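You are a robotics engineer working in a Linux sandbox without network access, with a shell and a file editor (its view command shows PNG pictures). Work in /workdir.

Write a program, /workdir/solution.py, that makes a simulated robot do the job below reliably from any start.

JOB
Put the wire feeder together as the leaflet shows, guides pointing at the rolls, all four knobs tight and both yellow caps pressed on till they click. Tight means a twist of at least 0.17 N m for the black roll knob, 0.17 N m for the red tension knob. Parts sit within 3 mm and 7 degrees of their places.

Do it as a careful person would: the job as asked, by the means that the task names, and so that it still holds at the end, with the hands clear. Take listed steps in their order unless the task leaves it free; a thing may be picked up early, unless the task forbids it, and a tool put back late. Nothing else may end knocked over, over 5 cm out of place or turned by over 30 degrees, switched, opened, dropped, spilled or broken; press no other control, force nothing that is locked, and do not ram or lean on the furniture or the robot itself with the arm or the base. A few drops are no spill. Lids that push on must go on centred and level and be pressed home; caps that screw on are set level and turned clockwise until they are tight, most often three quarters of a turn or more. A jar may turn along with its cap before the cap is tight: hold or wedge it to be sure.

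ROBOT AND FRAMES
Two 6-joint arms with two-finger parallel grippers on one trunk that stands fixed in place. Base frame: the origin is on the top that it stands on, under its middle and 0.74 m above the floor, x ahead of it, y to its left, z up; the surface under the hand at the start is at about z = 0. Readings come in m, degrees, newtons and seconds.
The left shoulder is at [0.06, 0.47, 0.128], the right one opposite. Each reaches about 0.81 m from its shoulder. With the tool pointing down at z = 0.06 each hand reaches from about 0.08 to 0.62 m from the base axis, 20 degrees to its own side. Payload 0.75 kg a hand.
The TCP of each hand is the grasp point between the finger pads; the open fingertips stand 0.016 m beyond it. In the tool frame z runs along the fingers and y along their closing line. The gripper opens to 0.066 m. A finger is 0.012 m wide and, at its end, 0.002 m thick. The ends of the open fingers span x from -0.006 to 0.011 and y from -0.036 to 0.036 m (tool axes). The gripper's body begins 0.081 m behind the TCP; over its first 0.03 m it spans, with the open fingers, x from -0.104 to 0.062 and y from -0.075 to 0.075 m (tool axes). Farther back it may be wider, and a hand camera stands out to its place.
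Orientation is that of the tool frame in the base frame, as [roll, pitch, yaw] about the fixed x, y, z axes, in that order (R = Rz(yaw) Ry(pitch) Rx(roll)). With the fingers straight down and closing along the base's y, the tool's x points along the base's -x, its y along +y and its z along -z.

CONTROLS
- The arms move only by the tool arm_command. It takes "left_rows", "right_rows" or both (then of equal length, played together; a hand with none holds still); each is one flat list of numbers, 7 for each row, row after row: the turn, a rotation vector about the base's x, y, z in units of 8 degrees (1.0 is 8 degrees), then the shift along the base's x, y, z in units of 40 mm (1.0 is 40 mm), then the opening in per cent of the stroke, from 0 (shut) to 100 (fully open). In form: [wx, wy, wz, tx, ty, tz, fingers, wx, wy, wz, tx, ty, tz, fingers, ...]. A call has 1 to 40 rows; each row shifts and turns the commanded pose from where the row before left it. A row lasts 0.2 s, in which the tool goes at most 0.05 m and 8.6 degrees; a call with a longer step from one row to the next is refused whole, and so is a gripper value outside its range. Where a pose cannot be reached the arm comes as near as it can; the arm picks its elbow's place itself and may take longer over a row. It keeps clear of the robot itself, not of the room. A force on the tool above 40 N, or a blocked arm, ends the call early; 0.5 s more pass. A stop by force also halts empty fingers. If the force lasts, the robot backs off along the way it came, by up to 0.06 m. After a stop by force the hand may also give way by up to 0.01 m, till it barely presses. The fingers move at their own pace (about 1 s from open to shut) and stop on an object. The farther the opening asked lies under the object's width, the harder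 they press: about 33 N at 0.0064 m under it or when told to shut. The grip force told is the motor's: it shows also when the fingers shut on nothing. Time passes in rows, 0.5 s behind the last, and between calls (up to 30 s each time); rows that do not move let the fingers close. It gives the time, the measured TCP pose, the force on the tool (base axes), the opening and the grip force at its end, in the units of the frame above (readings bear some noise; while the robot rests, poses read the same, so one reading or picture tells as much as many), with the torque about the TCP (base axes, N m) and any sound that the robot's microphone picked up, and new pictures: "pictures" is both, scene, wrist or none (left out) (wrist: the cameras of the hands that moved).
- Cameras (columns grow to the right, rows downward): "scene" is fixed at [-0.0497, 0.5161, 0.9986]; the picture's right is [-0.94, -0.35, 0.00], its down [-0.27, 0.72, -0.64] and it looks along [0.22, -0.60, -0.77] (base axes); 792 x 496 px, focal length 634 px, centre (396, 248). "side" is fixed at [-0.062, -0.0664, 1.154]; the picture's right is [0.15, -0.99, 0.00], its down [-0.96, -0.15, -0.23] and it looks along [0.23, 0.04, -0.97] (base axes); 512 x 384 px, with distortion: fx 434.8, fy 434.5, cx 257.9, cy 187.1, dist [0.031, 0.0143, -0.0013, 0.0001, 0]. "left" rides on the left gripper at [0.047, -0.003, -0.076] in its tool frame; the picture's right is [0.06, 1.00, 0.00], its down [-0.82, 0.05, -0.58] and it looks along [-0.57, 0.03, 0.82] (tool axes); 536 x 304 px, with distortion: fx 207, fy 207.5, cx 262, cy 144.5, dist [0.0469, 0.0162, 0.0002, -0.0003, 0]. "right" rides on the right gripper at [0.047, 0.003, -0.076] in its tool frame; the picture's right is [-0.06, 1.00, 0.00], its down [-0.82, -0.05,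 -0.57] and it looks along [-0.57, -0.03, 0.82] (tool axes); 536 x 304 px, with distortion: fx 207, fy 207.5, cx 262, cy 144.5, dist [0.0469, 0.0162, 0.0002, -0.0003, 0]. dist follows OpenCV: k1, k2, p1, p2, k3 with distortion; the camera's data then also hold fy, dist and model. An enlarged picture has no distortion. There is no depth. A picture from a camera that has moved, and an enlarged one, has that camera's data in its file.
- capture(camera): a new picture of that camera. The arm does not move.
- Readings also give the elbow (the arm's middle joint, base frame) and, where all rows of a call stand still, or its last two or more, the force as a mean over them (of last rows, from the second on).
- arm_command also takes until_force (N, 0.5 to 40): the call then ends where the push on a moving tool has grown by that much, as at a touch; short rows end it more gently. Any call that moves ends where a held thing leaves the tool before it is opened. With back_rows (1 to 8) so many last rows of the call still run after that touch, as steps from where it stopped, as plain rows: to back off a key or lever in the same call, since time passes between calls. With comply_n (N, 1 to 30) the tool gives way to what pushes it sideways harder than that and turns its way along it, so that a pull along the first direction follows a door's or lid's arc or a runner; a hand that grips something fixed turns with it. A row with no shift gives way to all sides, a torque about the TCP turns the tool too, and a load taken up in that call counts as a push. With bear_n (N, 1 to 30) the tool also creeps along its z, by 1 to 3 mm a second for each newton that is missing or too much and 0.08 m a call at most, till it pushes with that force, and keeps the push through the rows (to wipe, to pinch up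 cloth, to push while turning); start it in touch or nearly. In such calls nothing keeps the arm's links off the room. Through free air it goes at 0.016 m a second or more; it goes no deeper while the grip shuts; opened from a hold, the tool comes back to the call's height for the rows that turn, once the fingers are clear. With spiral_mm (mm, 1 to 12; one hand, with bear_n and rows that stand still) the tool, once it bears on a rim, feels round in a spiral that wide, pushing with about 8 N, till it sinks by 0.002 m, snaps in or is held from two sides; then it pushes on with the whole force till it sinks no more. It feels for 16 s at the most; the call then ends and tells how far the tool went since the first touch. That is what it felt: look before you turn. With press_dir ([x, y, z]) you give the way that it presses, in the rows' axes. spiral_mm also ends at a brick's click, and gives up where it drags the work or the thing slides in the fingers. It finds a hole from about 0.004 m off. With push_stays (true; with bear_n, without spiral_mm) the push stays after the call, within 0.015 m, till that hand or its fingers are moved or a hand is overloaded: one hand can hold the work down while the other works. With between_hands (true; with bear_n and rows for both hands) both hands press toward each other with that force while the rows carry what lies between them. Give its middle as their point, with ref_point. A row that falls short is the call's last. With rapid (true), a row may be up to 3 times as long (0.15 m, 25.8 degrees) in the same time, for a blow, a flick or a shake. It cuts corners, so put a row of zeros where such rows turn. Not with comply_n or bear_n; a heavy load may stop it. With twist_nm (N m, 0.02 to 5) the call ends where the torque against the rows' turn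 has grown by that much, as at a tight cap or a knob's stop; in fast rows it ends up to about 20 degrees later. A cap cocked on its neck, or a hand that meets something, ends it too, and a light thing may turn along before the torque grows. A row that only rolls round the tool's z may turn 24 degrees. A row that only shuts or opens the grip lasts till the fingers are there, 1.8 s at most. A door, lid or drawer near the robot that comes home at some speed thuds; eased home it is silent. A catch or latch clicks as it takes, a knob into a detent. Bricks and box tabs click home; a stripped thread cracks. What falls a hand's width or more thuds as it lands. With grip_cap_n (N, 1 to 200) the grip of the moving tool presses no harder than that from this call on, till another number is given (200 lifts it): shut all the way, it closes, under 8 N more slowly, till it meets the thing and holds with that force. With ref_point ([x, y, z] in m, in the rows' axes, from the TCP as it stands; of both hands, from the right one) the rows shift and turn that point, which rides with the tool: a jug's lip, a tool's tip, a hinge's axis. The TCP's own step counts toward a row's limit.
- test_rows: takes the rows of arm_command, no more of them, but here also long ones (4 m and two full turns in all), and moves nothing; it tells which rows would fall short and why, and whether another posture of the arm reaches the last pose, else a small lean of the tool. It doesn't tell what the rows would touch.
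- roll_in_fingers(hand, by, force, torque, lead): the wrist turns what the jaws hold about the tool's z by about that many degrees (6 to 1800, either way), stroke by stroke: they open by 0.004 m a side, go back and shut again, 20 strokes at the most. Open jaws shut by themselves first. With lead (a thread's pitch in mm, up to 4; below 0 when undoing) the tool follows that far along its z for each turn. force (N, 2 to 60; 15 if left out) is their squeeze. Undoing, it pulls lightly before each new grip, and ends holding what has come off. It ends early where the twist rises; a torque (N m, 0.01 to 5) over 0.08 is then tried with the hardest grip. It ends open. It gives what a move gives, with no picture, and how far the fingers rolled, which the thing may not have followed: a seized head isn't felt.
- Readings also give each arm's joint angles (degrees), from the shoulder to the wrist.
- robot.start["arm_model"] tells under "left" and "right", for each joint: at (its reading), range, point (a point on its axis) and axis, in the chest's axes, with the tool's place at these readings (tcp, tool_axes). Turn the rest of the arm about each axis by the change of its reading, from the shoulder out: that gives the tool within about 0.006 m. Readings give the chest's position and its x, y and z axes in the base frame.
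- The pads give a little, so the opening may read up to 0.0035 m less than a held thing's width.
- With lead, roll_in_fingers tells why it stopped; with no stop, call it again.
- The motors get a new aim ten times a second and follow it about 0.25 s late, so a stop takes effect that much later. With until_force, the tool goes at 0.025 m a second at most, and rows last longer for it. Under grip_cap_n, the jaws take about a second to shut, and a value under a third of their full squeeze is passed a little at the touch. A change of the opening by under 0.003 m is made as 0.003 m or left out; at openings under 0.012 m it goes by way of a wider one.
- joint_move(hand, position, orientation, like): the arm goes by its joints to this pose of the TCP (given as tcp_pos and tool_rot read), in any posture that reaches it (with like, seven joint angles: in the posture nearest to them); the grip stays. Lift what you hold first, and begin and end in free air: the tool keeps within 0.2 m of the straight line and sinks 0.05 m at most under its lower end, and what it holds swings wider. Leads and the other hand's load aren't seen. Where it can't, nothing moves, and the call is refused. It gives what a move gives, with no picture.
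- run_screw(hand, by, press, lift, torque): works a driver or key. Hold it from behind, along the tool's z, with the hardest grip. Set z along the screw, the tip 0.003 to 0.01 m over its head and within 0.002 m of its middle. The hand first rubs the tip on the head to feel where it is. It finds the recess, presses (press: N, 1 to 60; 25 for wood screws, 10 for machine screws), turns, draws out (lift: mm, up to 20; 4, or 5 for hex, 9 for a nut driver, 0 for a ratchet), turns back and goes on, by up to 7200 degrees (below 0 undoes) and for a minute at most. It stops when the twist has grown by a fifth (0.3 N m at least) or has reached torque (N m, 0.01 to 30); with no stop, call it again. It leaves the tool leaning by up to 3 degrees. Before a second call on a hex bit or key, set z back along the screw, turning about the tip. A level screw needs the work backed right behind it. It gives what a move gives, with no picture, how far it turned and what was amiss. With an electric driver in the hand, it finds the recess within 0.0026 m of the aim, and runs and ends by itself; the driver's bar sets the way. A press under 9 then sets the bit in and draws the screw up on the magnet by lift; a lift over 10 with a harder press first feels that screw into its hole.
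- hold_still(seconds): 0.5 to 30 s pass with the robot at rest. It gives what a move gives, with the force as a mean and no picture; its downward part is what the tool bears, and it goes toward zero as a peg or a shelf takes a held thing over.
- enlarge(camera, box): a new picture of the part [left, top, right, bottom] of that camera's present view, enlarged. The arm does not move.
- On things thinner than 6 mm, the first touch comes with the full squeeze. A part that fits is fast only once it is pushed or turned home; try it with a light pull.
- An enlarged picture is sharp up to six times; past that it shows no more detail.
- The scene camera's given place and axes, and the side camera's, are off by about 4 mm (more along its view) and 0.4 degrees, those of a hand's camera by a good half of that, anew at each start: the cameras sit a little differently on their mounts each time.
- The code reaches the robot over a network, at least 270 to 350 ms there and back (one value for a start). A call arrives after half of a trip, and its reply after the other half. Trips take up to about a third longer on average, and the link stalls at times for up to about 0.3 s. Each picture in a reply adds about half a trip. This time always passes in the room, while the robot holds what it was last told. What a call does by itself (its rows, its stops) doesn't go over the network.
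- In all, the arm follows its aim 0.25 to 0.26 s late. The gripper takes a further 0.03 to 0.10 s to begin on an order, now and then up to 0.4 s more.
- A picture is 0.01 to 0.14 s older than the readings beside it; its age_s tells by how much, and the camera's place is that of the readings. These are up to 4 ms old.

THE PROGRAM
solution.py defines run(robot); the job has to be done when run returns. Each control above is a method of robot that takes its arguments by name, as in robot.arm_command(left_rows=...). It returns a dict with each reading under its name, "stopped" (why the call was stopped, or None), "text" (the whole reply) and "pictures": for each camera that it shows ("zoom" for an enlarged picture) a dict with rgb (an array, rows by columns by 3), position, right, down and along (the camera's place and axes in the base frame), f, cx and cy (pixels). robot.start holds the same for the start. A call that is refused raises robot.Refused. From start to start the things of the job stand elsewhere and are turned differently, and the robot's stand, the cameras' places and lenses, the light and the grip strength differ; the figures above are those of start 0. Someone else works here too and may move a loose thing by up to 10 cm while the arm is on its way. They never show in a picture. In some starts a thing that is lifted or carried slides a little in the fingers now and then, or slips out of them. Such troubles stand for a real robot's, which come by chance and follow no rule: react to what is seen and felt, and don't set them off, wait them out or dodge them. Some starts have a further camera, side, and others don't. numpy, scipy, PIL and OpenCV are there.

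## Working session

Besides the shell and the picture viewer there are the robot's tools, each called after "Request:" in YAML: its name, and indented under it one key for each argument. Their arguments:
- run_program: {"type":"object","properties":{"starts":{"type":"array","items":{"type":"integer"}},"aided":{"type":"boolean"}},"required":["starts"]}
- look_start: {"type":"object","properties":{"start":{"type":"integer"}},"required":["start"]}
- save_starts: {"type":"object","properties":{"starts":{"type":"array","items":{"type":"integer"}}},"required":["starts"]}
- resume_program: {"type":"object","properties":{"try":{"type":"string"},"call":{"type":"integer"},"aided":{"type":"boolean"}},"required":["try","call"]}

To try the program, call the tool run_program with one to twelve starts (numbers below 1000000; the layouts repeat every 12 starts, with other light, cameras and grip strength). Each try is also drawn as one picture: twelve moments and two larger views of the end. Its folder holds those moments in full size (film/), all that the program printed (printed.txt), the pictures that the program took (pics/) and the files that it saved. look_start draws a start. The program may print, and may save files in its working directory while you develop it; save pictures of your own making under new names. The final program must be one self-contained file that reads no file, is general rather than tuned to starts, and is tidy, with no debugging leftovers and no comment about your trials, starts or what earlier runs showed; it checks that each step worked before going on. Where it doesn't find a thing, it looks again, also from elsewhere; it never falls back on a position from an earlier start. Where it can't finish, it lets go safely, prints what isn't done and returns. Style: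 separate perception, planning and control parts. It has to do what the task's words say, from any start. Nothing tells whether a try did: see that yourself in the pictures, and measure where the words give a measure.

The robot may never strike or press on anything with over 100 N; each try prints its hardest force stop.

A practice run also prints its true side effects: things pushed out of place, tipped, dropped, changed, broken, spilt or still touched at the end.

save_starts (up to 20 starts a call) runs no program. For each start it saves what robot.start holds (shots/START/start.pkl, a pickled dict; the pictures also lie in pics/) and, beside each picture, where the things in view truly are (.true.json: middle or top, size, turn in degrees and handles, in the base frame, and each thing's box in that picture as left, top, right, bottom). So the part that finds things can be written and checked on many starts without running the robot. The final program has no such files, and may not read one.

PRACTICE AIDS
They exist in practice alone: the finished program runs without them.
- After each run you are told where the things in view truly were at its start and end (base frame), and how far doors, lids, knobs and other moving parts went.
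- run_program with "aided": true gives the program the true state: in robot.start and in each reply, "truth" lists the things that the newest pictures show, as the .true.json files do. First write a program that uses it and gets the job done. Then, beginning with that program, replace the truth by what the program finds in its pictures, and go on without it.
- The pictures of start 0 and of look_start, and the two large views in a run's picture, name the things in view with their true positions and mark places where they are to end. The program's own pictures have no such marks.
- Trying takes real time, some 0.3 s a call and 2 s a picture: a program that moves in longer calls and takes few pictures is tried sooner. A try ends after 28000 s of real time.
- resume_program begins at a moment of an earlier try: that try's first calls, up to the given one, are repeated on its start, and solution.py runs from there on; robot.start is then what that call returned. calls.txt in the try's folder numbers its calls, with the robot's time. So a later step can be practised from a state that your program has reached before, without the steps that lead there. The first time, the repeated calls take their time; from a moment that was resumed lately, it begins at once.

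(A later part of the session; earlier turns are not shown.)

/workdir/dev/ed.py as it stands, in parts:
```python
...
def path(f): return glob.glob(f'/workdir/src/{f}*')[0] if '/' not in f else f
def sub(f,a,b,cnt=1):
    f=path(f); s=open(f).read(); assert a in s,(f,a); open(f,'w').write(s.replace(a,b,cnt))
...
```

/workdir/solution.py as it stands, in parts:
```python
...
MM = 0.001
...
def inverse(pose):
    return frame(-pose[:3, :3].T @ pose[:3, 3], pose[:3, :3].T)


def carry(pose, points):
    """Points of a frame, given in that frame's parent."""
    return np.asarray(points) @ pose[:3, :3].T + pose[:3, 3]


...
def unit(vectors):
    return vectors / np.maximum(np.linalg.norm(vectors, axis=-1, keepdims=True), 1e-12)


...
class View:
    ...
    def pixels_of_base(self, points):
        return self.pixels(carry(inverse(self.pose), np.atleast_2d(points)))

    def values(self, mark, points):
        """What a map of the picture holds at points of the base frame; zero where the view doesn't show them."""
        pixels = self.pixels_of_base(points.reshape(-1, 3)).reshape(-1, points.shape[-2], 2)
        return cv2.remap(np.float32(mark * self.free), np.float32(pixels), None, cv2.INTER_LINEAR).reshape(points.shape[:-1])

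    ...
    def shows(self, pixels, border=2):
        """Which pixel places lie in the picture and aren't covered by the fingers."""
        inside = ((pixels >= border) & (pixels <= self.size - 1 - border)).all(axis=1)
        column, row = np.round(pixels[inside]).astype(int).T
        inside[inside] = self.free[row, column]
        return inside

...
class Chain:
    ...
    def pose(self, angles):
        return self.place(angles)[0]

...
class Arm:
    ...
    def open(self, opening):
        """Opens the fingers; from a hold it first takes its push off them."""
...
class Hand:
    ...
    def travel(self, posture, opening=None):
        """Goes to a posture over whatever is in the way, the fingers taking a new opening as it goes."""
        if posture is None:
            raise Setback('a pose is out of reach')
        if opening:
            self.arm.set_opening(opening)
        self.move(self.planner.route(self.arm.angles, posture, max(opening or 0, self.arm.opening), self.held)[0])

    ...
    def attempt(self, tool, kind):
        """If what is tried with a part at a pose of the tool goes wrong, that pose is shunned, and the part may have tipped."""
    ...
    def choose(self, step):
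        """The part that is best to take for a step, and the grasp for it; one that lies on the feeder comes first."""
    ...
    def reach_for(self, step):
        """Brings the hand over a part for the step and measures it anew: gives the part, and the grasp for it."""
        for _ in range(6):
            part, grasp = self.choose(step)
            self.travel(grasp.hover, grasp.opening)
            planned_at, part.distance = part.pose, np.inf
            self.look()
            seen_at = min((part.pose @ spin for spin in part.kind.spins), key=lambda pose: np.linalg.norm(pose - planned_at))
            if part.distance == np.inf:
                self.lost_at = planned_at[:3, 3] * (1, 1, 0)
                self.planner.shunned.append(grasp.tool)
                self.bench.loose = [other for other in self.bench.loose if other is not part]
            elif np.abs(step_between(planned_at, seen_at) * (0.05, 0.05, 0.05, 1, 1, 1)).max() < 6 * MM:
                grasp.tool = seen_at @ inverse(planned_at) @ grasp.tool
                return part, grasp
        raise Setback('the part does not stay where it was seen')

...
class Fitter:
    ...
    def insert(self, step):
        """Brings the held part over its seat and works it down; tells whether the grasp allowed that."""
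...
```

```bash
cd /workdir; cat src/70_job.py; cat src/00_head.py
```

```text
# =============================================================================
# Control: the job
# =============================================================================

class Fitter:
    """Carries out the leaflet's steps in their order, looking, feeling and listening as it goes."""

    TIGHT = 0.17

    def __init__(self, hand):
        self.hand, self.arm, self.bench, self.planner = hand, hand.arm, hand.bench, hand.planner
        self.done = set()
        self.strokes = Counter()

    def open_steps(self):
        return [step for step in LEAFLET_STEPS if step not in self.done]

    # ---- putting parts on their seats

    def off_seat(self, step):
        """How far the held part is from its seat: aside, and above."""
        offset = (self.hand.tool() @ self.hand.held.pose)[:3, 3] - self.bench.seat(step)[:3, 3]
        print(f"   t={self.arm.reply['t']} off seat", offset / MM, 'tilt', round(tilt_of(self.hand.tool() @ self.hand.held.pose) / DEG, 1), 'F', self.arm.reading('ft_force'))  #D
        return np.linalg.norm(offset[:2]), offset[2]

    def is_down(self, step):
        aside, above = self.off_seat(step)
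        return aside < 4 * MM and above < step.rest + 2.2 * MM

    def bear(self, *push, **options):
        self.arm.bear(*push, **options)
        self.hand.check_hold()

    def sink(self, step):
        """Bears down lightly for as long as the part goes down."""
        before, above = np.inf, self.off_seat(step)[1]
        for _ in range(8):
            if above < step.rest + MM or (above > before - 1.5 * MM and self.arm.load > 4.5):
                return
            self.bear(5, 5 + int((above - step.rest) / (3 * MM)))
            before, above = above, self.off_seat(step)[1]

    def feel_in(self, step, stage):
        """Seeks the fit for a part that bears on a rim: in a spiral, or by turning it to and fro."""
        print('   FEEL', stage)  #D
        partly_in = self.off_seat(step)[1] < step.entry - 3.5 * MM
        if step.kind.period and (stage == 1) != partly_in:
            self.bear(4, 0, np.repeat((1, -1, -1, 1), 4)[:, None] * np.r_[Z * DEG, 0, 0, 0])
            self.sink(step)
        else:
            self.bear(6, 2, spiral_mm=4)

    def insert(self, step):
        """Brings the held part over its seat and works it down; tells whether the grasp allowed that."""
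        hand = self.hand
        for _ in range(4):
            placement = self.planner.placement(step, hand.held.pose, self.arm.angles)
            if placement is None:
                return False

            def over_seat(height):
                return shifted(self.bench.seat(step) @ placement[1] @ inverse(hand.held.pose), (step.entry + height) * Z)

            hand.travel(self.planner.posture(over_seat(34 * MM)))
            hand.look()
            if self.planner.placement(step, hand.held.pose, self.arm.angles) is None:
                return False
            self.arm.sounds.clear()
            hand.lower_to(over_seat(3 * MM), 1.8 * MM, 12 * MM)
            self.sink(step)
            for stage in range(3):
                if self.is_down(step):
                    break
                self.feel_in(step, stage)
            if step.fastening != 'snap' or not self.is_down(step):
                hand.look()
            if self.is_down(step):
                return True
            hand.go(over_seat(40 * MM), 0.3)
        raise Setback('the part does not go down onto its seat')

    def clicked(self):
        """Whether the last thing heard of a cap was its click, not the pop with which it comes off."""
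        heard = ' '.join(self.arm.sounds)
        return max(heard.rfind('snap'), heard.rfind('click')) > heard.rfind('pop')

    def press_home(self):
        """Presses the held cap down till it clicks."""
        for force in (14, 22, 30):
            if not self.clicked():
                self.bear(force, 10)
        if not self.clicked():
            raise Setback('the cap did not click')

    def place(self, step):
        """Fetches a part and puts it on its seat, by way of a new grasp where the first doesn't fit there."""
        for _ in range(5):
            if not self.hand.held:
                self.hand.pick_up(step)
            if self.hand.grasp.firm and self.insert(step):
                if step.fastening == 'snap':
                    self.press_home()
                self.bench.fitted.append(step)
                return
            self.hand.set_down()
        raise Setback('the part cannot be taken up in a way that fits')

    # ---- screwing knobs down

    def over_knob(self, step):
        """The tool's pose for gripping a knob on its thread, with the wrist rolled as it is."""
        height = max(0.0, step.rest - (1 + self.strokes[step]) * MM) + step.kind.grips[0][0][2] + PINCH[2] + 1.5 * MM
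        return upright(self.bench.seat(step)[:3, 3] + height * Z, heading(self.hand.tool()[:3, 0])) @ FINGERS_DOWN

    def centre_on_knob(self, step, tolerance, rise=0.0):
        pose = shifted(self.over_knob(step), rise * Z)
        for _ in range(3):
            if np.linalg.norm(step_between(pose, self.hand.tool()) * (0.05, 0.05, 0, 1, 1, 0.5)) > tolerance:
                self.hand.go(pose, 0.3)

    def regrip_knob(self, step, roll, force):
        """Lets go of the knob, rolls the wrist to an angle with the fingers raised clear of the guides, and grips again."""
        arm, width = self.arm, step.kind.grips[0][2]
        arm.open(width + 20 * MM)
        self.centre_on_knob(step, 3 * MM, 9 * MM)
        arm.roll(roll - arm.angles[5])
        self.centre_on_knob(step, 1.5 * MM)
        arm.shut(force)
        if not arm.grips(width):
            raise Setback('the knob is not between the fingers')

    def tighten(self, step):
        """Turns a knob slowly with the full grip; tells whether the twist rose until it was tight.

        The reading bears noise and the wrist's friction, so it has to pass TIGHT by as much as the grip can give.
        """
        self.regrip_knob(step, -60 * DEG, 200)
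        twists, enough = [], self.TIGHT + np.interp(self.arm.reading('grip_force'), (20, 26), (0.09, 0.14))
        while len(twists) < 20 and (len(twists) < 4 or max(twists[-3:]) > 0.12):
            self.arm.roll(4 * DEG)
            twists.append(self.arm.twist)
            if len(twists) > 1 and np.mean(twists[-2:]) > enough:
                print('   tight', self.strokes[step], [float(t) for t in twists])  #D
                return True
        print('   not tight', [float(t) for t in twists])  #D
        return False

    def screw_down(self, step):
        """Runs a knob down its thread with a light grip, pressing on it at first, and tightens it."""
        arm, hand = self.arm, self.hand
        if not hand.held:
            hand.travel(self.planner.inspections(step, arm.angles)[0], step.kind.grips[0][2] + 20 * MM)
            hand.lower_to(self.over_knob(step), 3 * MM, 28 * MM)
        hand.held = None
        for _ in range(14):
            self.regrip_knob(step, -163 * DEG, 15)
            push = {'bear_n': 4} if self.strokes[step] < 2 else {'sink': MM}
            binds = arm.roll(325 * DEG, twist_nm=0.15, **push) or arm.twist > 0.13
            print(f"   t={arm.reply['t']} stroke", round(arm.angles[5] / DEG), arm.twist, arm.opening, arm.load)  #D
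            if binds and self.strokes[step] < 2:
                print('   COCKED')  #D
                arm.shut()
                arm.roll(-163 * DEG - arm.angles[5])
                continue
            self.strokes[step] += 1
            if binds and self.tighten(step):
                return
        raise Setback('the knob does not get tight')

    # ---- checking

    def sits_right(self, step, seen):
        off = step_between(self.bench.seat(step), seen.pose)
        return seen.contrast > 0.1 and seen.likeness > 0.75 and np.linalg.norm(off[:3]) < 6 * DEG and off[5] < step.rest + 3 * MM

    def unseat(self, step, seen):
        """Opens a step again; its part counts as a loose one, where it was seen or wherever it is found."""
        print('  UNSEAT', step, seen and (seen.contrast, seen.support))  #D
        self.bench.fitted.remove(step)
        self.done.discard(step)
        del self.strokes[step]
        if seen and seen.contrast > 0.3:
            self.bench.loose.append(Part(step.kind, upright(seen.pose[:3, 3], heading(seen.pose[:3, 0]))))
        else:
            self.bench.upset.add(step.kind)
            self.hand.lost_at = self.bench.seat(step)[:3, 3] * (1, 1, 0)

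    def inspect(self, step):
        """Looks at a seat from close by, from several sides if need be; opens the step again if its part is amiss."""
        seen = None
        print('  INSPECT', step)  #D
        for posture in self.planner.inspections(step, self.arm.angles)[:3]:
            self.hand.travel(posture, FULL_OPENING)
            seen = self.bench.see_seated(self.hand.look(), step) or seen
            if seen and self.sits_right(step, seen):
                return
        self.unseat(step, seen)

    def confirm(self, steps):
        """Checks the parts of these steps, and any other in view that no knob or cap holds down."""
        for step in self.bench.fitted[::-1]:
            if not any(other.holds_down(step) for other in self.bench.fitted) and (step in steps or not step.fastening):
                seen = self.bench.see_seated(self.hand.view, step)
                if (seen and not self.sits_right(step, seen)) or (not seen and step in steps):
                    self.inspect(step)

    # ---- the whole

    def take_stock(self, step):
        """After a setback: finds out whether a part that was let go of at its seat is on it."""
        lost_at = self.hand.lost_at
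        if lost_at is not None and step not in self.bench.fitted and np.hypot(*(self.bench.seat(step)[:3, 3] - lost_at)[:2]) < 40 * MM:
            self.bench.fitted.append(step)
        if step in self.bench.fitted:
            self.hand.lost_at = None
            self.inspect(step)

    def carry_out(self, step):
        """One go at a step, from finding the part to checking it on its seat."""
        print('=====', step, 'call', len(self.arm.robot.log) - 1)  #D
        self.take_stock(step)
        if step not in self.bench.fitted:
            self.place(step)
        if step.fastening == 'thread':
            self.screw_down(step)
        self.hand.let_go()
        if step.fastening == 'snap' and not self.clicked():
            self.unseat(step, self.bench.see_seated(self.hand.view, step))
            raise Setback('the cap is not fast')
        self.done.add(step)
        self.confirm([step])

    def assemble(self):
        self.hand.persist('finding the feeder', self.hand.survey)
        for _ in range(2 * len(LEAFLET_STEPS)):
            step = self.open_steps()[0]
            self.hand.persist(step, self.carry_out, step)
            if not self.open_steps():
                print('===== last check call', len(self.arm.robot.log) - 1)  #D
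                self.hand.persist('the last check', self.confirm, LEAFLET_STEPS)
            if not self.open_steps():
                return


def run(robot):
    hand = Hand(robot, 'right', helper=Hand(robot, 'left'))
    fitter = Fitter(hand)
    global FITTER; FITTER = fitter  #D
    try:
        fitter.assemble()
    except Setback as setback:
        print(f'Giving up: {setback}.')
    hand.withdraw()
    left = fitter.open_steps()
    print('Not done: ' + ', '.join(map(str, left)) if left else 'The feeder is assembled.')
"""Puts the wire feeder together in the leaflet's order: guides, drive rolls, roll knobs, pressure arms, caps, tension knobs.

Perception fits solid models of the feeder and its parts to the edges and colours in the hand camera's
pictures. The feeder's plate also serves as a gauge, from which the errors of the arm and its camera are learnt.

Planning chooses grasps, routes and places to look from that the arm can reach and that touch nothing.

Control moves the right hand through the steps and checks each one: parts by their height and their look on
the seat, knobs by their twist, caps by their click. The left hand passes on what the right can't get at.
After a setback the hand draws up, looks again and takes the step up anew.

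Lengths are in metres and angles in radians unless a section says otherwise; a pose is a 4 x 4 matrix.
"""

import itertools
from collections import Counter
from contextlib import contextmanager, suppress
from dataclasses import dataclass
from functools import cache, cached_property

import cv2
import numpy as np
from scipy.spatial import ConvexHull, cKDTree
from scipy.spatial.transform import Rotation
np.set_printoptions(precision=1, suppress=True, linewidth=200)  #D
```

```bash
cd /workdir; cat src/38_spot.py; grep -n "def values" -B2 -A14 src/*.py; grep -n "def shows" -A10 src/*.py; cat dev/ed.py
```

```text
# =============================================================================
# Perception: spotting parts by colour and outline
# =============================================================================

def hidden_by(solids, eye, points, margin):
    """Which points lie, seen from the eye, in or behind any of the solids, given as (shape, pose)."""
    hidden = np.zeros(len(points), bool)
    for shape, pose in solids:
        back = inverse(pose)
        hidden[~hidden] = shape.hides(carry(back, eye), carry(back, points[~hidden]), margin)
    return hidden


class Patch:
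    """The piece of a view around a place, seen square on: where it has a colour, and where known things cover it."""

    CELL = 1.5 * MM

    def __init__(self, view, mark, middle, radius, level, solids):
        eye, ahead = view.pose[:3, 3], carry(inverse(view.pose), middle)
        self.pose = view.pose @ frame(rotation=turn_onto(Z, unit(ahead)))
        self.distance, self.level, self.half = np.linalg.norm(ahead), level, int(radius / self.CELL) + 6
        across = np.arange(-self.half, self.half + 1) * self.CELL
        size = (len(across), len(across))
        rays = np.dstack([*np.meshgrid(across, across), np.full(size, self.distance)]).reshape(-1, 3) @ self.pose[:3, :3].T
        pixels = view.pixels_of_base(eye + rays)
        self.near = [(shape, pose) for shape, pose in solids
                     if np.hypot(*carry(inverse(self.pose) @ pose, shape.middle)[:2]) < shape.radius + 2 * radius]

        def open_down_to(height, margin):
            points = eye + rays * (height - eye[2]) / np.minimum(rays[:, 2:], -1e-3)
            return (view.shows(pixels) & ~hidden_by(self.near, eye, points, margin)).reshape(size)

        self.mark = cv2.remap(mark, np.float32(pixels.reshape(*size, 2)), None, cv2.INTER_LINEAR)
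        self.shown, self.plain = open_down_to(middle[2], MM), open_down_to(level + 3.5 * MM, 3 * MM)

    def outline(self, kind, pose, whole=False):
        """The cells that a part covers with its colour; the sides of steel parts mirror the table instead."""
        cells = np.zeros_like(self.mark)
        for corners in kind.shape.corners:
            corners = carry(pose, corners)
            if kind.colour == 'steel' and not whole:
                corners = corners[corners[:, 2] > max(corners[:, 2].mean(), self.level + 4 * MM)]
            seen = carry(inverse(self.pose), corners)
            places = seen[:, :2] / seen[:, 2:] * self.distance / self.CELL + self.half
            if len(places):
                cv2.fillConvexPoly(cells, cv2.convexHull(np.int32(16 * places)), 1.0, shift=4)
        return cells

    def slide(self, kind, pose, reach):
        """Shifts a part at its level to where it covers most of the colour: gives how much, and the pose."""
        reach = int(reach / self.CELL)
        gains = cv2.matchTemplate((self.mark - 0.4) * self.shown, self.outline(kind, pose)[reach:-reach, reach:-reach], cv2.TM_CCORR)
        row, column = np.unravel_index(gains.argmax(), gains.shape)
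        shift = self.pose[:3, :2] @ (column - reach, row - reach) * self.CELL
        return gains.max(), shifted(pose, shift - self.pose[:3, 2] * shift[2] / self.pose[2, 2])

    def judge(self, kind, pose):
        """How much of a part shows, and how much more of the colour there is inside its outline than around it."""
        away = cv2.distanceTransform(np.uint8(self.outline(kind, pose, whole=True) == 0), cv2.DIST_L2, 3)
        inside, around = (self.outline(kind, pose) > 0) & self.shown, (away > 1.2) & (away < 4.2) & self.plain
        return self.shown[away < 2.2].mean(), self.mark[inside].sum() / (inside.sum() + 1) - self.mark[around].sum() / (around.sum() + 1)


@dataclass(eq=False)
class Part:
    """A part and its pose (in the base frame, or in the tool's while it is held), and how well it was seen."""
    kind: Kind
    pose: np.ndarray
    distance: float = np.inf
    share: float = 0.0
    contrast: float = 0.0
    support: float = 0.0

    @property
    def middle(self):
        return carry(self.pose, self.kind.shape.middle)

    @property
    def level(self):
        return carry(self.pose, self.kind.shape.points)[:, 2].min()

    @property
    def likeness(self):
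        return self.contrast + self.support - 0.1 * (tilt_of(self.pose) > 0.3)

    @property
    def sharpness(self):
        return self.share ** 2 / self.distance


def turned_by_bore(view, part, last_pose):
    """A knob's or cap's pose, end over end if need be: only the dark bore tells one end from the other."""
    eye, angles = view.pose[:3, 3], np.arange(0, 360, 20)[:, None] * DEG
    poses = (part.pose, part.pose @ turned_about(frame(), part.kind.shape.middle, turn(X * np.pi)))
    bore_shows, bore_hidden = sorted(poses, key=lambda pose: carry(inverse(pose), eye)[2])
    if last_pose is not None and unit(carry(inverse(bore_shows), eye))[2] > -0.25:
        return max(poses, key=lambda pose: pose[:3, 2] @ last_pose[:3, 2])
    ring = np.cos(angles) * X + np.sin(angles) * Y
    inner, outer = (np.median(view.values(view.image.sum(axis=2), carry(bore_shows, radius * ring))) for radius in (2 * MM, 6 * MM))
    return bore_shows if inner < 0.73 * outer else bore_hidden


def match_part(view, mark, kind, place, rests, solids, last_pose=None):
    """The part of a kind that best explains the view near a place on a level top.

    Poses are proposed by the colour and by where the part was last seen; its edges then settle them.
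    """
    reach = max(12 * MM, 0.4 * kind.shape.radius)
    patch = Patch(view, mark, place + kind.shape.middle[2] * Z, kind.shape.radius + reach, place[2], solids)
    tries = [patch.slide(kind, upright(place, yaw) @ rest, reach) for rest in rests
             for yaw in np.arange(0, 2 * np.pi if tilt_of(rest) > 0.3 else kind.period or 0.1, 15.001 * DEG)]
    tries.sort(key=lambda entry: -entry[0])
    found = [Part(kind, tries[0][1], patch.distance, *patch.judge(kind, tries[0][1]))]
    proposals = [] if last_pose is None else [last_pose]
    if found[0].share > 0.35 and found[0].contrast > 0.38:
        proposals += [pose for gain, pose in tries[:6 * len(rests)] if gain >= 0.75 * tries[0][0]]
    to_camera = inverse(view.pose)
    screens = [(shape, to_camera @ pose, MM) for shape, pose in patch.near]
    doubt = in_axes(scatter((0.2, 0.2, 6), (2, 2, 0.5)), to_camera[:3, :3])
    for pose in proposals:
        fit = locate(view, kind.shape, to_camera @ pose, doubt, screens)
        pose = nudged(pose, step_between(pose, view.pose @ fit.pose) * (0, 0, 1, 1, 1, 0))
        found.append(Part(kind, pose, patch.distance, *patch.judge(kind, pose), fit.support))
    global FOUND; FOUND = found  #D
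    best = max(found, key=lambda part: part.likeness + 0.3 * part.share)
    if len(rests) > 1 and not kind.period:
        best.pose = turned_by_bore(view, best, last_pose)
    return best


def spot_parts(view, marks, wanted, solids, plate):
    """Possible parts in the patches of colour that no known solid explains; wanted maps kinds to their rests."""
    eye, found = view.pose[:3, 3], []
    pixels = np.dstack(np.meshgrid(*(np.arange(1.5, length, 4) for length in view.size)))
    tops = view.on_level(pixels, PLATE_HEIGHT + 3.5 * MM)
    on_plate = (np.abs(carry(inverse(plate), tops) - PLATE_TOP.mean(axis=0)) < np.ptp(PLATE_TOP, axis=0) / 2)[:, :2].all(axis=1)
    points = np.where(on_plate[:, None], tops, view.on_level(pixels, 3.5 * MM))
    plain = ~hidden_by(solids, eye, points, 3 * MM) & (np.linalg.norm(points - eye, axis=1) < 0.45)
    plain, on_plate = (cv2.resize(np.float32(flags.reshape(pixels.shape[:2])), tuple(view.size)) > 0.5 for flags in (plain, on_plate))
    for kind, rests in wanted.items():
        blobs = np.uint8((cv2.GaussianBlur(marks[kind.colour], (0, 0), 1.2) > 0.4) & plain & view.free)
        _, _, sizes, middles = cv2.connectedComponentsWithStats(blobs)
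        for count, pixel in zip(sizes[1:, cv2.CC_STAT_AREA], middles[1:]):
            level = PLATE_HEIGHT * on_plate[int(pixel[1]), int(pixel[0])]
            middle = view.on_level(pixel, level + kind.shape.middle[2])[0]
            ahead = carry(inverse(view.pose), middle)
            area = count * ahead[2] ** 3 / np.linalg.norm(ahead) / view.focal.prod()
            on_table = (np.abs(middle - TABLE_GRID.mean(axis=0)) < np.ptp(TABLE_GRID, axis=0) / 2)[:2].all()
            if on_table and 0.2 < area / kind.shape.radius ** 2 < 4.5:
                found.append(match_part(view, marks[kind.colour], kind, np.r_[middle[:2], level], rests, solids))
    return found
src/30_fit.py-32-        return self.pixels(carry(inverse(self.pose), np.atleast_2d(points)))
src/30_fit.py-33-
src/30_fit.py:34:    def values(self, mark, points):
src/30_fit.py-35-        """What a map of the picture holds at points of the base frame; zero where the view doesn't show them."""
src/30_fit.py-36-        pixels = self.pixels_of_base(points.reshape(-1, 3)).reshape(-1, points.shape[-2], 2)
src/30_fit.py-37-        return cv2.remap(np.float32(mark * self.free), np.float32(pixels), None, cv2.INTER_LINEAR).reshape(points.shape[:-1])
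src/30_fit.py-38-
src/30_fit.py-39-    def rays(self, pixels):
src/30_fit.py-40-        """The sight lines through pixels, in the camera's frame."""
src/30_fit.py-41-        matrix = np.array([[self.focal[0], 0, self.centre[0]], [0, self.focal[1], self.centre[1]], [0, 0, 1]])
src/30_fit.py-42-        flat = cv2.undistortPoints(np.reshape(pixels, (-1, 1, 2)).astype(float), matrix, self.distortion)[:, 0]
src/30_fit.py-43-        return np.c_[flat, np.ones(len(flat))]
src/30_fit.py-44-
src/30_fit.py-45-    def leave_out(self, solid, camera):
src/30_fit.py-46-        """Marks the pixels that show a solid close by as covered; the camera's pose is given in its frame."""
src/30_fit.py-47-        columns, rows = np.meshgrid(*(np.arange(1.5, length, 4) for length in self.size))
src/30_fit.py-48-        covered = solid.hides(camera[:3, 3], carry(camera, self.rays(np.dstack([columns, rows]))), 1.5 * MM)
src/30_fit.py:56:    def shows(self, pixels, border=2):
src/30_fit.py-57-        """Which pixel places lie in the picture and aren't covered by the fingers."""
src/30_fit.py-58-        inside = ((pixels >= border) & (pixels <= self.size - 1 - border)).all(axis=1)
src/30_fit.py-59-        column, row = np.round(pixels[inside]).astype(int).T
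src/30_fit.py-60-        inside[inside] = self.free[row, column]
src/30_fit.py-61-        return inside
src/30_fit.py-62-
src/30_fit.py-63-    @cached_property
src/30_fit.py-64-    def edge_maps(self):
src/30_fit.py-65-        """How clear an edge there is at each pixel (0 to 255), for each of eight directions of its normal."""
src/30_fit.py-66-        by_column = cv2.Sobel(self.image, cv2.CV_32F, 1, 0, scale=0.25)
import glob
def path(f): return glob.glob(f'/workdir/src/{f}*')[0] if '/' not in f else f
def sub(f,a,b,cnt=1):
    f=path(f); s=open(f).read(); assert a in s,(f,a); open(f,'w').write(s.replace(a,b,cnt))
def between(f,a,b,new):
    f=path(f); s=open(f).read(); i=s.index(a); j=s.index(b,i) if b else len(s); open(f,'w').write(s[:i]+new+s[j:])
```

```bash
cd /workdir; ls runs | tail -15; cat dev/build.py; cat dev/sum.py; cat dev/drop2.py
```

```text
021_start113
021_start114
021_start115
021_start116
021_start117
022_start108
022_start113
022_start118
022_start119
022_start121
022_start122
022_start123
022_start124
022_start126
022_start127
import glob,sys
def source(upto='zz'):
    return '\n\n'.join(open(f).read().rstrip()+'\n' for f in sorted(glob.glob('/workdir/src/*.py')) if f.split('/')[-1][:2]<=upto)
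if __name__=='__main__':
    s=source()
    open('/workdir/dev/feeder.py','w').write(s)
    if len(sys.argv)>1:
        if sys.argv[1]!='final':
            s=s.replace("import itertools\n","import os as _os\n_os.environ['OPENBLAS_NUM_THREADS']='1'\nimport itertools\n",1); res=None
            for f in sys.argv[1:]:
                if ':' in f: res=(f.split(':')[0],int(f.split(':')[1]))
                elif f!='dev': s+='\n\n'+open(f).read()
            s+=f'\n_RESUME={res!r}\n'+open('/workdir/dev/logwrap.py').read()
        else: s=''.join(l for l in s.splitlines(True) if not l.rstrip().endswith('#D'))
        open('/workdir/solution.py','w').write(s)
import sys,glob,re
for d in sorted(glob.glob(f'/workdir/runs/{sys.argv[1]}_*'),key=lambda d:int(d.split('start')[1])):
    out=[];feel=[];step='';last=None
    for l in open(d+'/out.txt'):
        l=l.strip()
        if l.startswith('====='): step=''.join(w[0] if i else w[:3] for i,w in enumerate(l[6:].replace('(','').split()[:-2]))+l.split()[-1]
        elif step.startswith('las') and l.startswith('INSPECT'): continue
        elif l.startswith('FEEL'): feel.append(step[:3]+l[-1])
        elif re.match(r'(SETBACK|fit|no fit|t=|held|seated|grasp|width|search|leaflet|tight|down|again|NEW|plate|The feeder is|>> None \| stopped in row \d+ \(right hand\): (the torque grew|it sank)|>> snap|#)',l): continue
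        else:
            l=l[:int(sys.argv[2]) if len(sys.argv)>2 else 110]
            if l not in [o[1] for o in out[-4:]]: out.append((step,l))
    print('##',d.split('/')[-1],'feel:',' '.join(feel))
    for s,l in out[:int(sys.argv[3]) if len(sys.argv)>3 else 16]: print('  ',s,l)
# ---- practice only: lets chosen parts fall soon after lift-off, to exercise the recovery
_send=Arm.send; _DROP={}
def _dropping_send(self,steps,**options):
    hand=FITTER.hand
    if not _DROP:
        rng=np.random.default_rng(int(1e4*abs(sum(self.robot.start['right_tcp_pos']))))
        w=np.array([3,3,3,1,1,2,2,2,2,2,2,3,3.])
        _DROP.update(rng=rng,steps={LEAFLET_STEPS[i]:int(rng.random()<.7) for i in rng.choice(13,N_DROPS,replace=False,p=w/w.sum())})
        print('# drops',{str(k):v for k,v in _DROP['steps'].items()})
    step=(FITTER.open_steps() or [None])[0]; steps=np.reshape(steps,(-1,6))
    if self is hand.arm and hand.held and step in _DROP['steps'] and len(steps)>3 and not options and np.linalg.norm(steps[:,3:].sum(axis=0))>25*MM:
        _DROP['steps'][step]-=1
        if _DROP['steps'][step]<0:
            del _DROP['steps'][step]
            lift=np.linalg.norm(steps[:,3:5].sum(axis=0))<20*MM
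            k=len(steps)-2 if lift else int(_DROP['rng'].integers(1,4)); a=100*(self.opening+8*MM)/FULL_OPENING
            rows=np.c_[steps[:,:3]/self.ROW_TURN,steps[:,3:]/self.ROW_SHIFT,np.zeros(len(steps))][:k+2]; rows[k:,6]=a
            self.robot.arm_command(right_rows=rows.ravel().tolist())
            r=self.robot.arm_command(right_rows=[0.0]*7); r['stopped']='the held thing left the tool (practice)'
            print('  DROPPED at',np.array(r['right_tcp_pos'])/MM,'call',len(self.robot.log)-1); self._take(r); return self.stopped
    return _send(self,steps,**options)
Arm.send=_dropping_send
N_DROPS=5
```

```bash
cd /workdir; cat > tmp/e23.py <<'EOF'
import sys; sys.path.insert(0,'dev')
from ed import *
sub('38','''    if last_pose is not None and unit(carry(inverse(bore_shows), eye))[2] > -0.25:
        return max(poses, key=lambda pose: pose[:3, 2] @ last_pose[:3, 2])
    ring = np.cos(angles) * X + np.sin(angles) * Y
    inner, outer = (np.median(view.values(view.image.sum(axis=2), carry(bore_shows, radius * ring))) for radius in (2 * MM, 6 * MM))
''','''    rings = [carry(bore_shows, radius * (np.cos(angles) * X + np.sin(angles) * Y)) for radius in (2 * MM, 6 * MM)]
    end_in_view = unit(carry(inverse(bore_shows), eye))[2] < -0.25 and view.shows(view.pixels_of_base(rings[1])).mean() > 0.8
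    if last_pose is not None and not end_in_view:
        return max(poses, key=lambda pose: pose[:3, 2] @ last_pose[:3, 2])
    inner, outer = (np.median(view.values(view.image.sum(axis=2), ring)) for ring in rings)
''')
sub('65','''            part, grasp = self.choose(step)
            self.travel(grasp.hover, grasp.opening)
''','''            part, grasp = self.choose(step)
            with self.attempt(grasp.tool, part.kind):
                self.travel(grasp.hover, grasp.opening)
''')
EOF
python3 tmp/e23.py && python3 dev/build.py final && python3 -m py_compile solution.py && grep -n "print\|global\|#D" solution.py; python3 -m pyflakes solution.py 2>&1 | head; wc solution.py; cp solution.py tmp/solution_023.py; cp -r src tmp/src_023; diff tmp/solution_020.py solution.py
```

```text
1778:                print(f'{name}: {setback}')
2150:        print(f'Giving up: {setback}.')
2153:    print('Not done: ' + ', '.join(map(str, left)) if left else 'The feeder is assembled.')
python3.13: No module named pyflakes
  2153  12806 108477 solution.py
321c321,322
<     Its `grips` are firm enough to fit it by; the `spare_grips` only serve to move it."""
---
>     Its `grips` are firm enough to fit it by; the `spare_grips` only serve to move it.
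>     A `reversible` one is the same either way up."""
327a329
>     reversible: bool = False
342c344,345
<             if stable and all(spin[:3, :3] @ down @ face[:3] < 0.93 for down in downs for spin in self.spins):
---
>             known = any(spin[:3, :3] @ down @ face[:3] > 0.93 for down in downs + [Z] * self.reversible for spin in self.spins)
>             if stable and not known:
394c397
<             tuple(grip((0, 0, 11.5), 40, degrees) for degrees in (30, 45, 60)))
---
>             tuple(grip((0, 0, 11.5), 40, degrees) for degrees in (30, 45, 60)), reversible=True)
882c885,887
<     if last_pose is not None and unit(carry(inverse(bore_shows), eye))[2] > -0.25:
---
>     rings = [carry(bore_shows, radius * (np.cos(angles) * X + np.sin(angles) * Y)) for radius in (2 * MM, 6 * MM)]
>     end_in_view = unit(carry(inverse(bore_shows), eye))[2] < -0.25 and view.shows(view.pixels_of_base(rings[1])).mean() > 0.8
>     if last_pose is not None and not end_in_view:
884,885c889
<     ring = np.cos(angles) * X + np.sin(angles) * Y
<     inner, outer = (np.median(view.values(view.image.sum(axis=2), carry(bore_shows, radius * ring))) for radius in (2 * MM, 6 * MM))
---
>     inner, outer = (np.median(view.values(view.image.sum(axis=2), ring)) for ring in rings)
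1836c1840,1841
<             self.travel(grasp.hover, grasp.opening)
---
>             with self.attempt(grasp.tool, part.kind):
>                 self.travel(grasp.hover, grasp.opening)
1912c1917
<     TIGHT = 0.33
---
>     TIGHT = 0.17
2035c2040,2043
<         """Turns a knob slowly with the full grip; tells whether the twist rose until it was tight."""
---
>         """Turns a knob slowly with the full grip; tells whether the twist rose until it was tight.
> 
>         The reading bears noise and the wrist's friction, so it has to pass TIGHT by as much as the grip can give.
>         """
2037c2045
<         twists = []
---
>         twists, enough = [], self.TIGHT + np.interp(self.arm.reading('grip_force'), (20, 26), (0.09, 0.14))
2041c2049
<             if len(twists) > 1 and min(twists[-2:]) >= self.TIGHT - 0.04 and max(twists[-2:]) >= self.TIGHT:
---
>             if len(twists) > 1 and np.mean(twists[-2:]) > enough:
```

```bash
cd /workdir; cmp solution.py tmp/solution_023.py && echo same; ls runs | tail -3; python3 -c "import ast;ast.parse(open('solution.py').read());print('ok')"
```

```text
same
022_start124
022_start126
022_start127
ok
```

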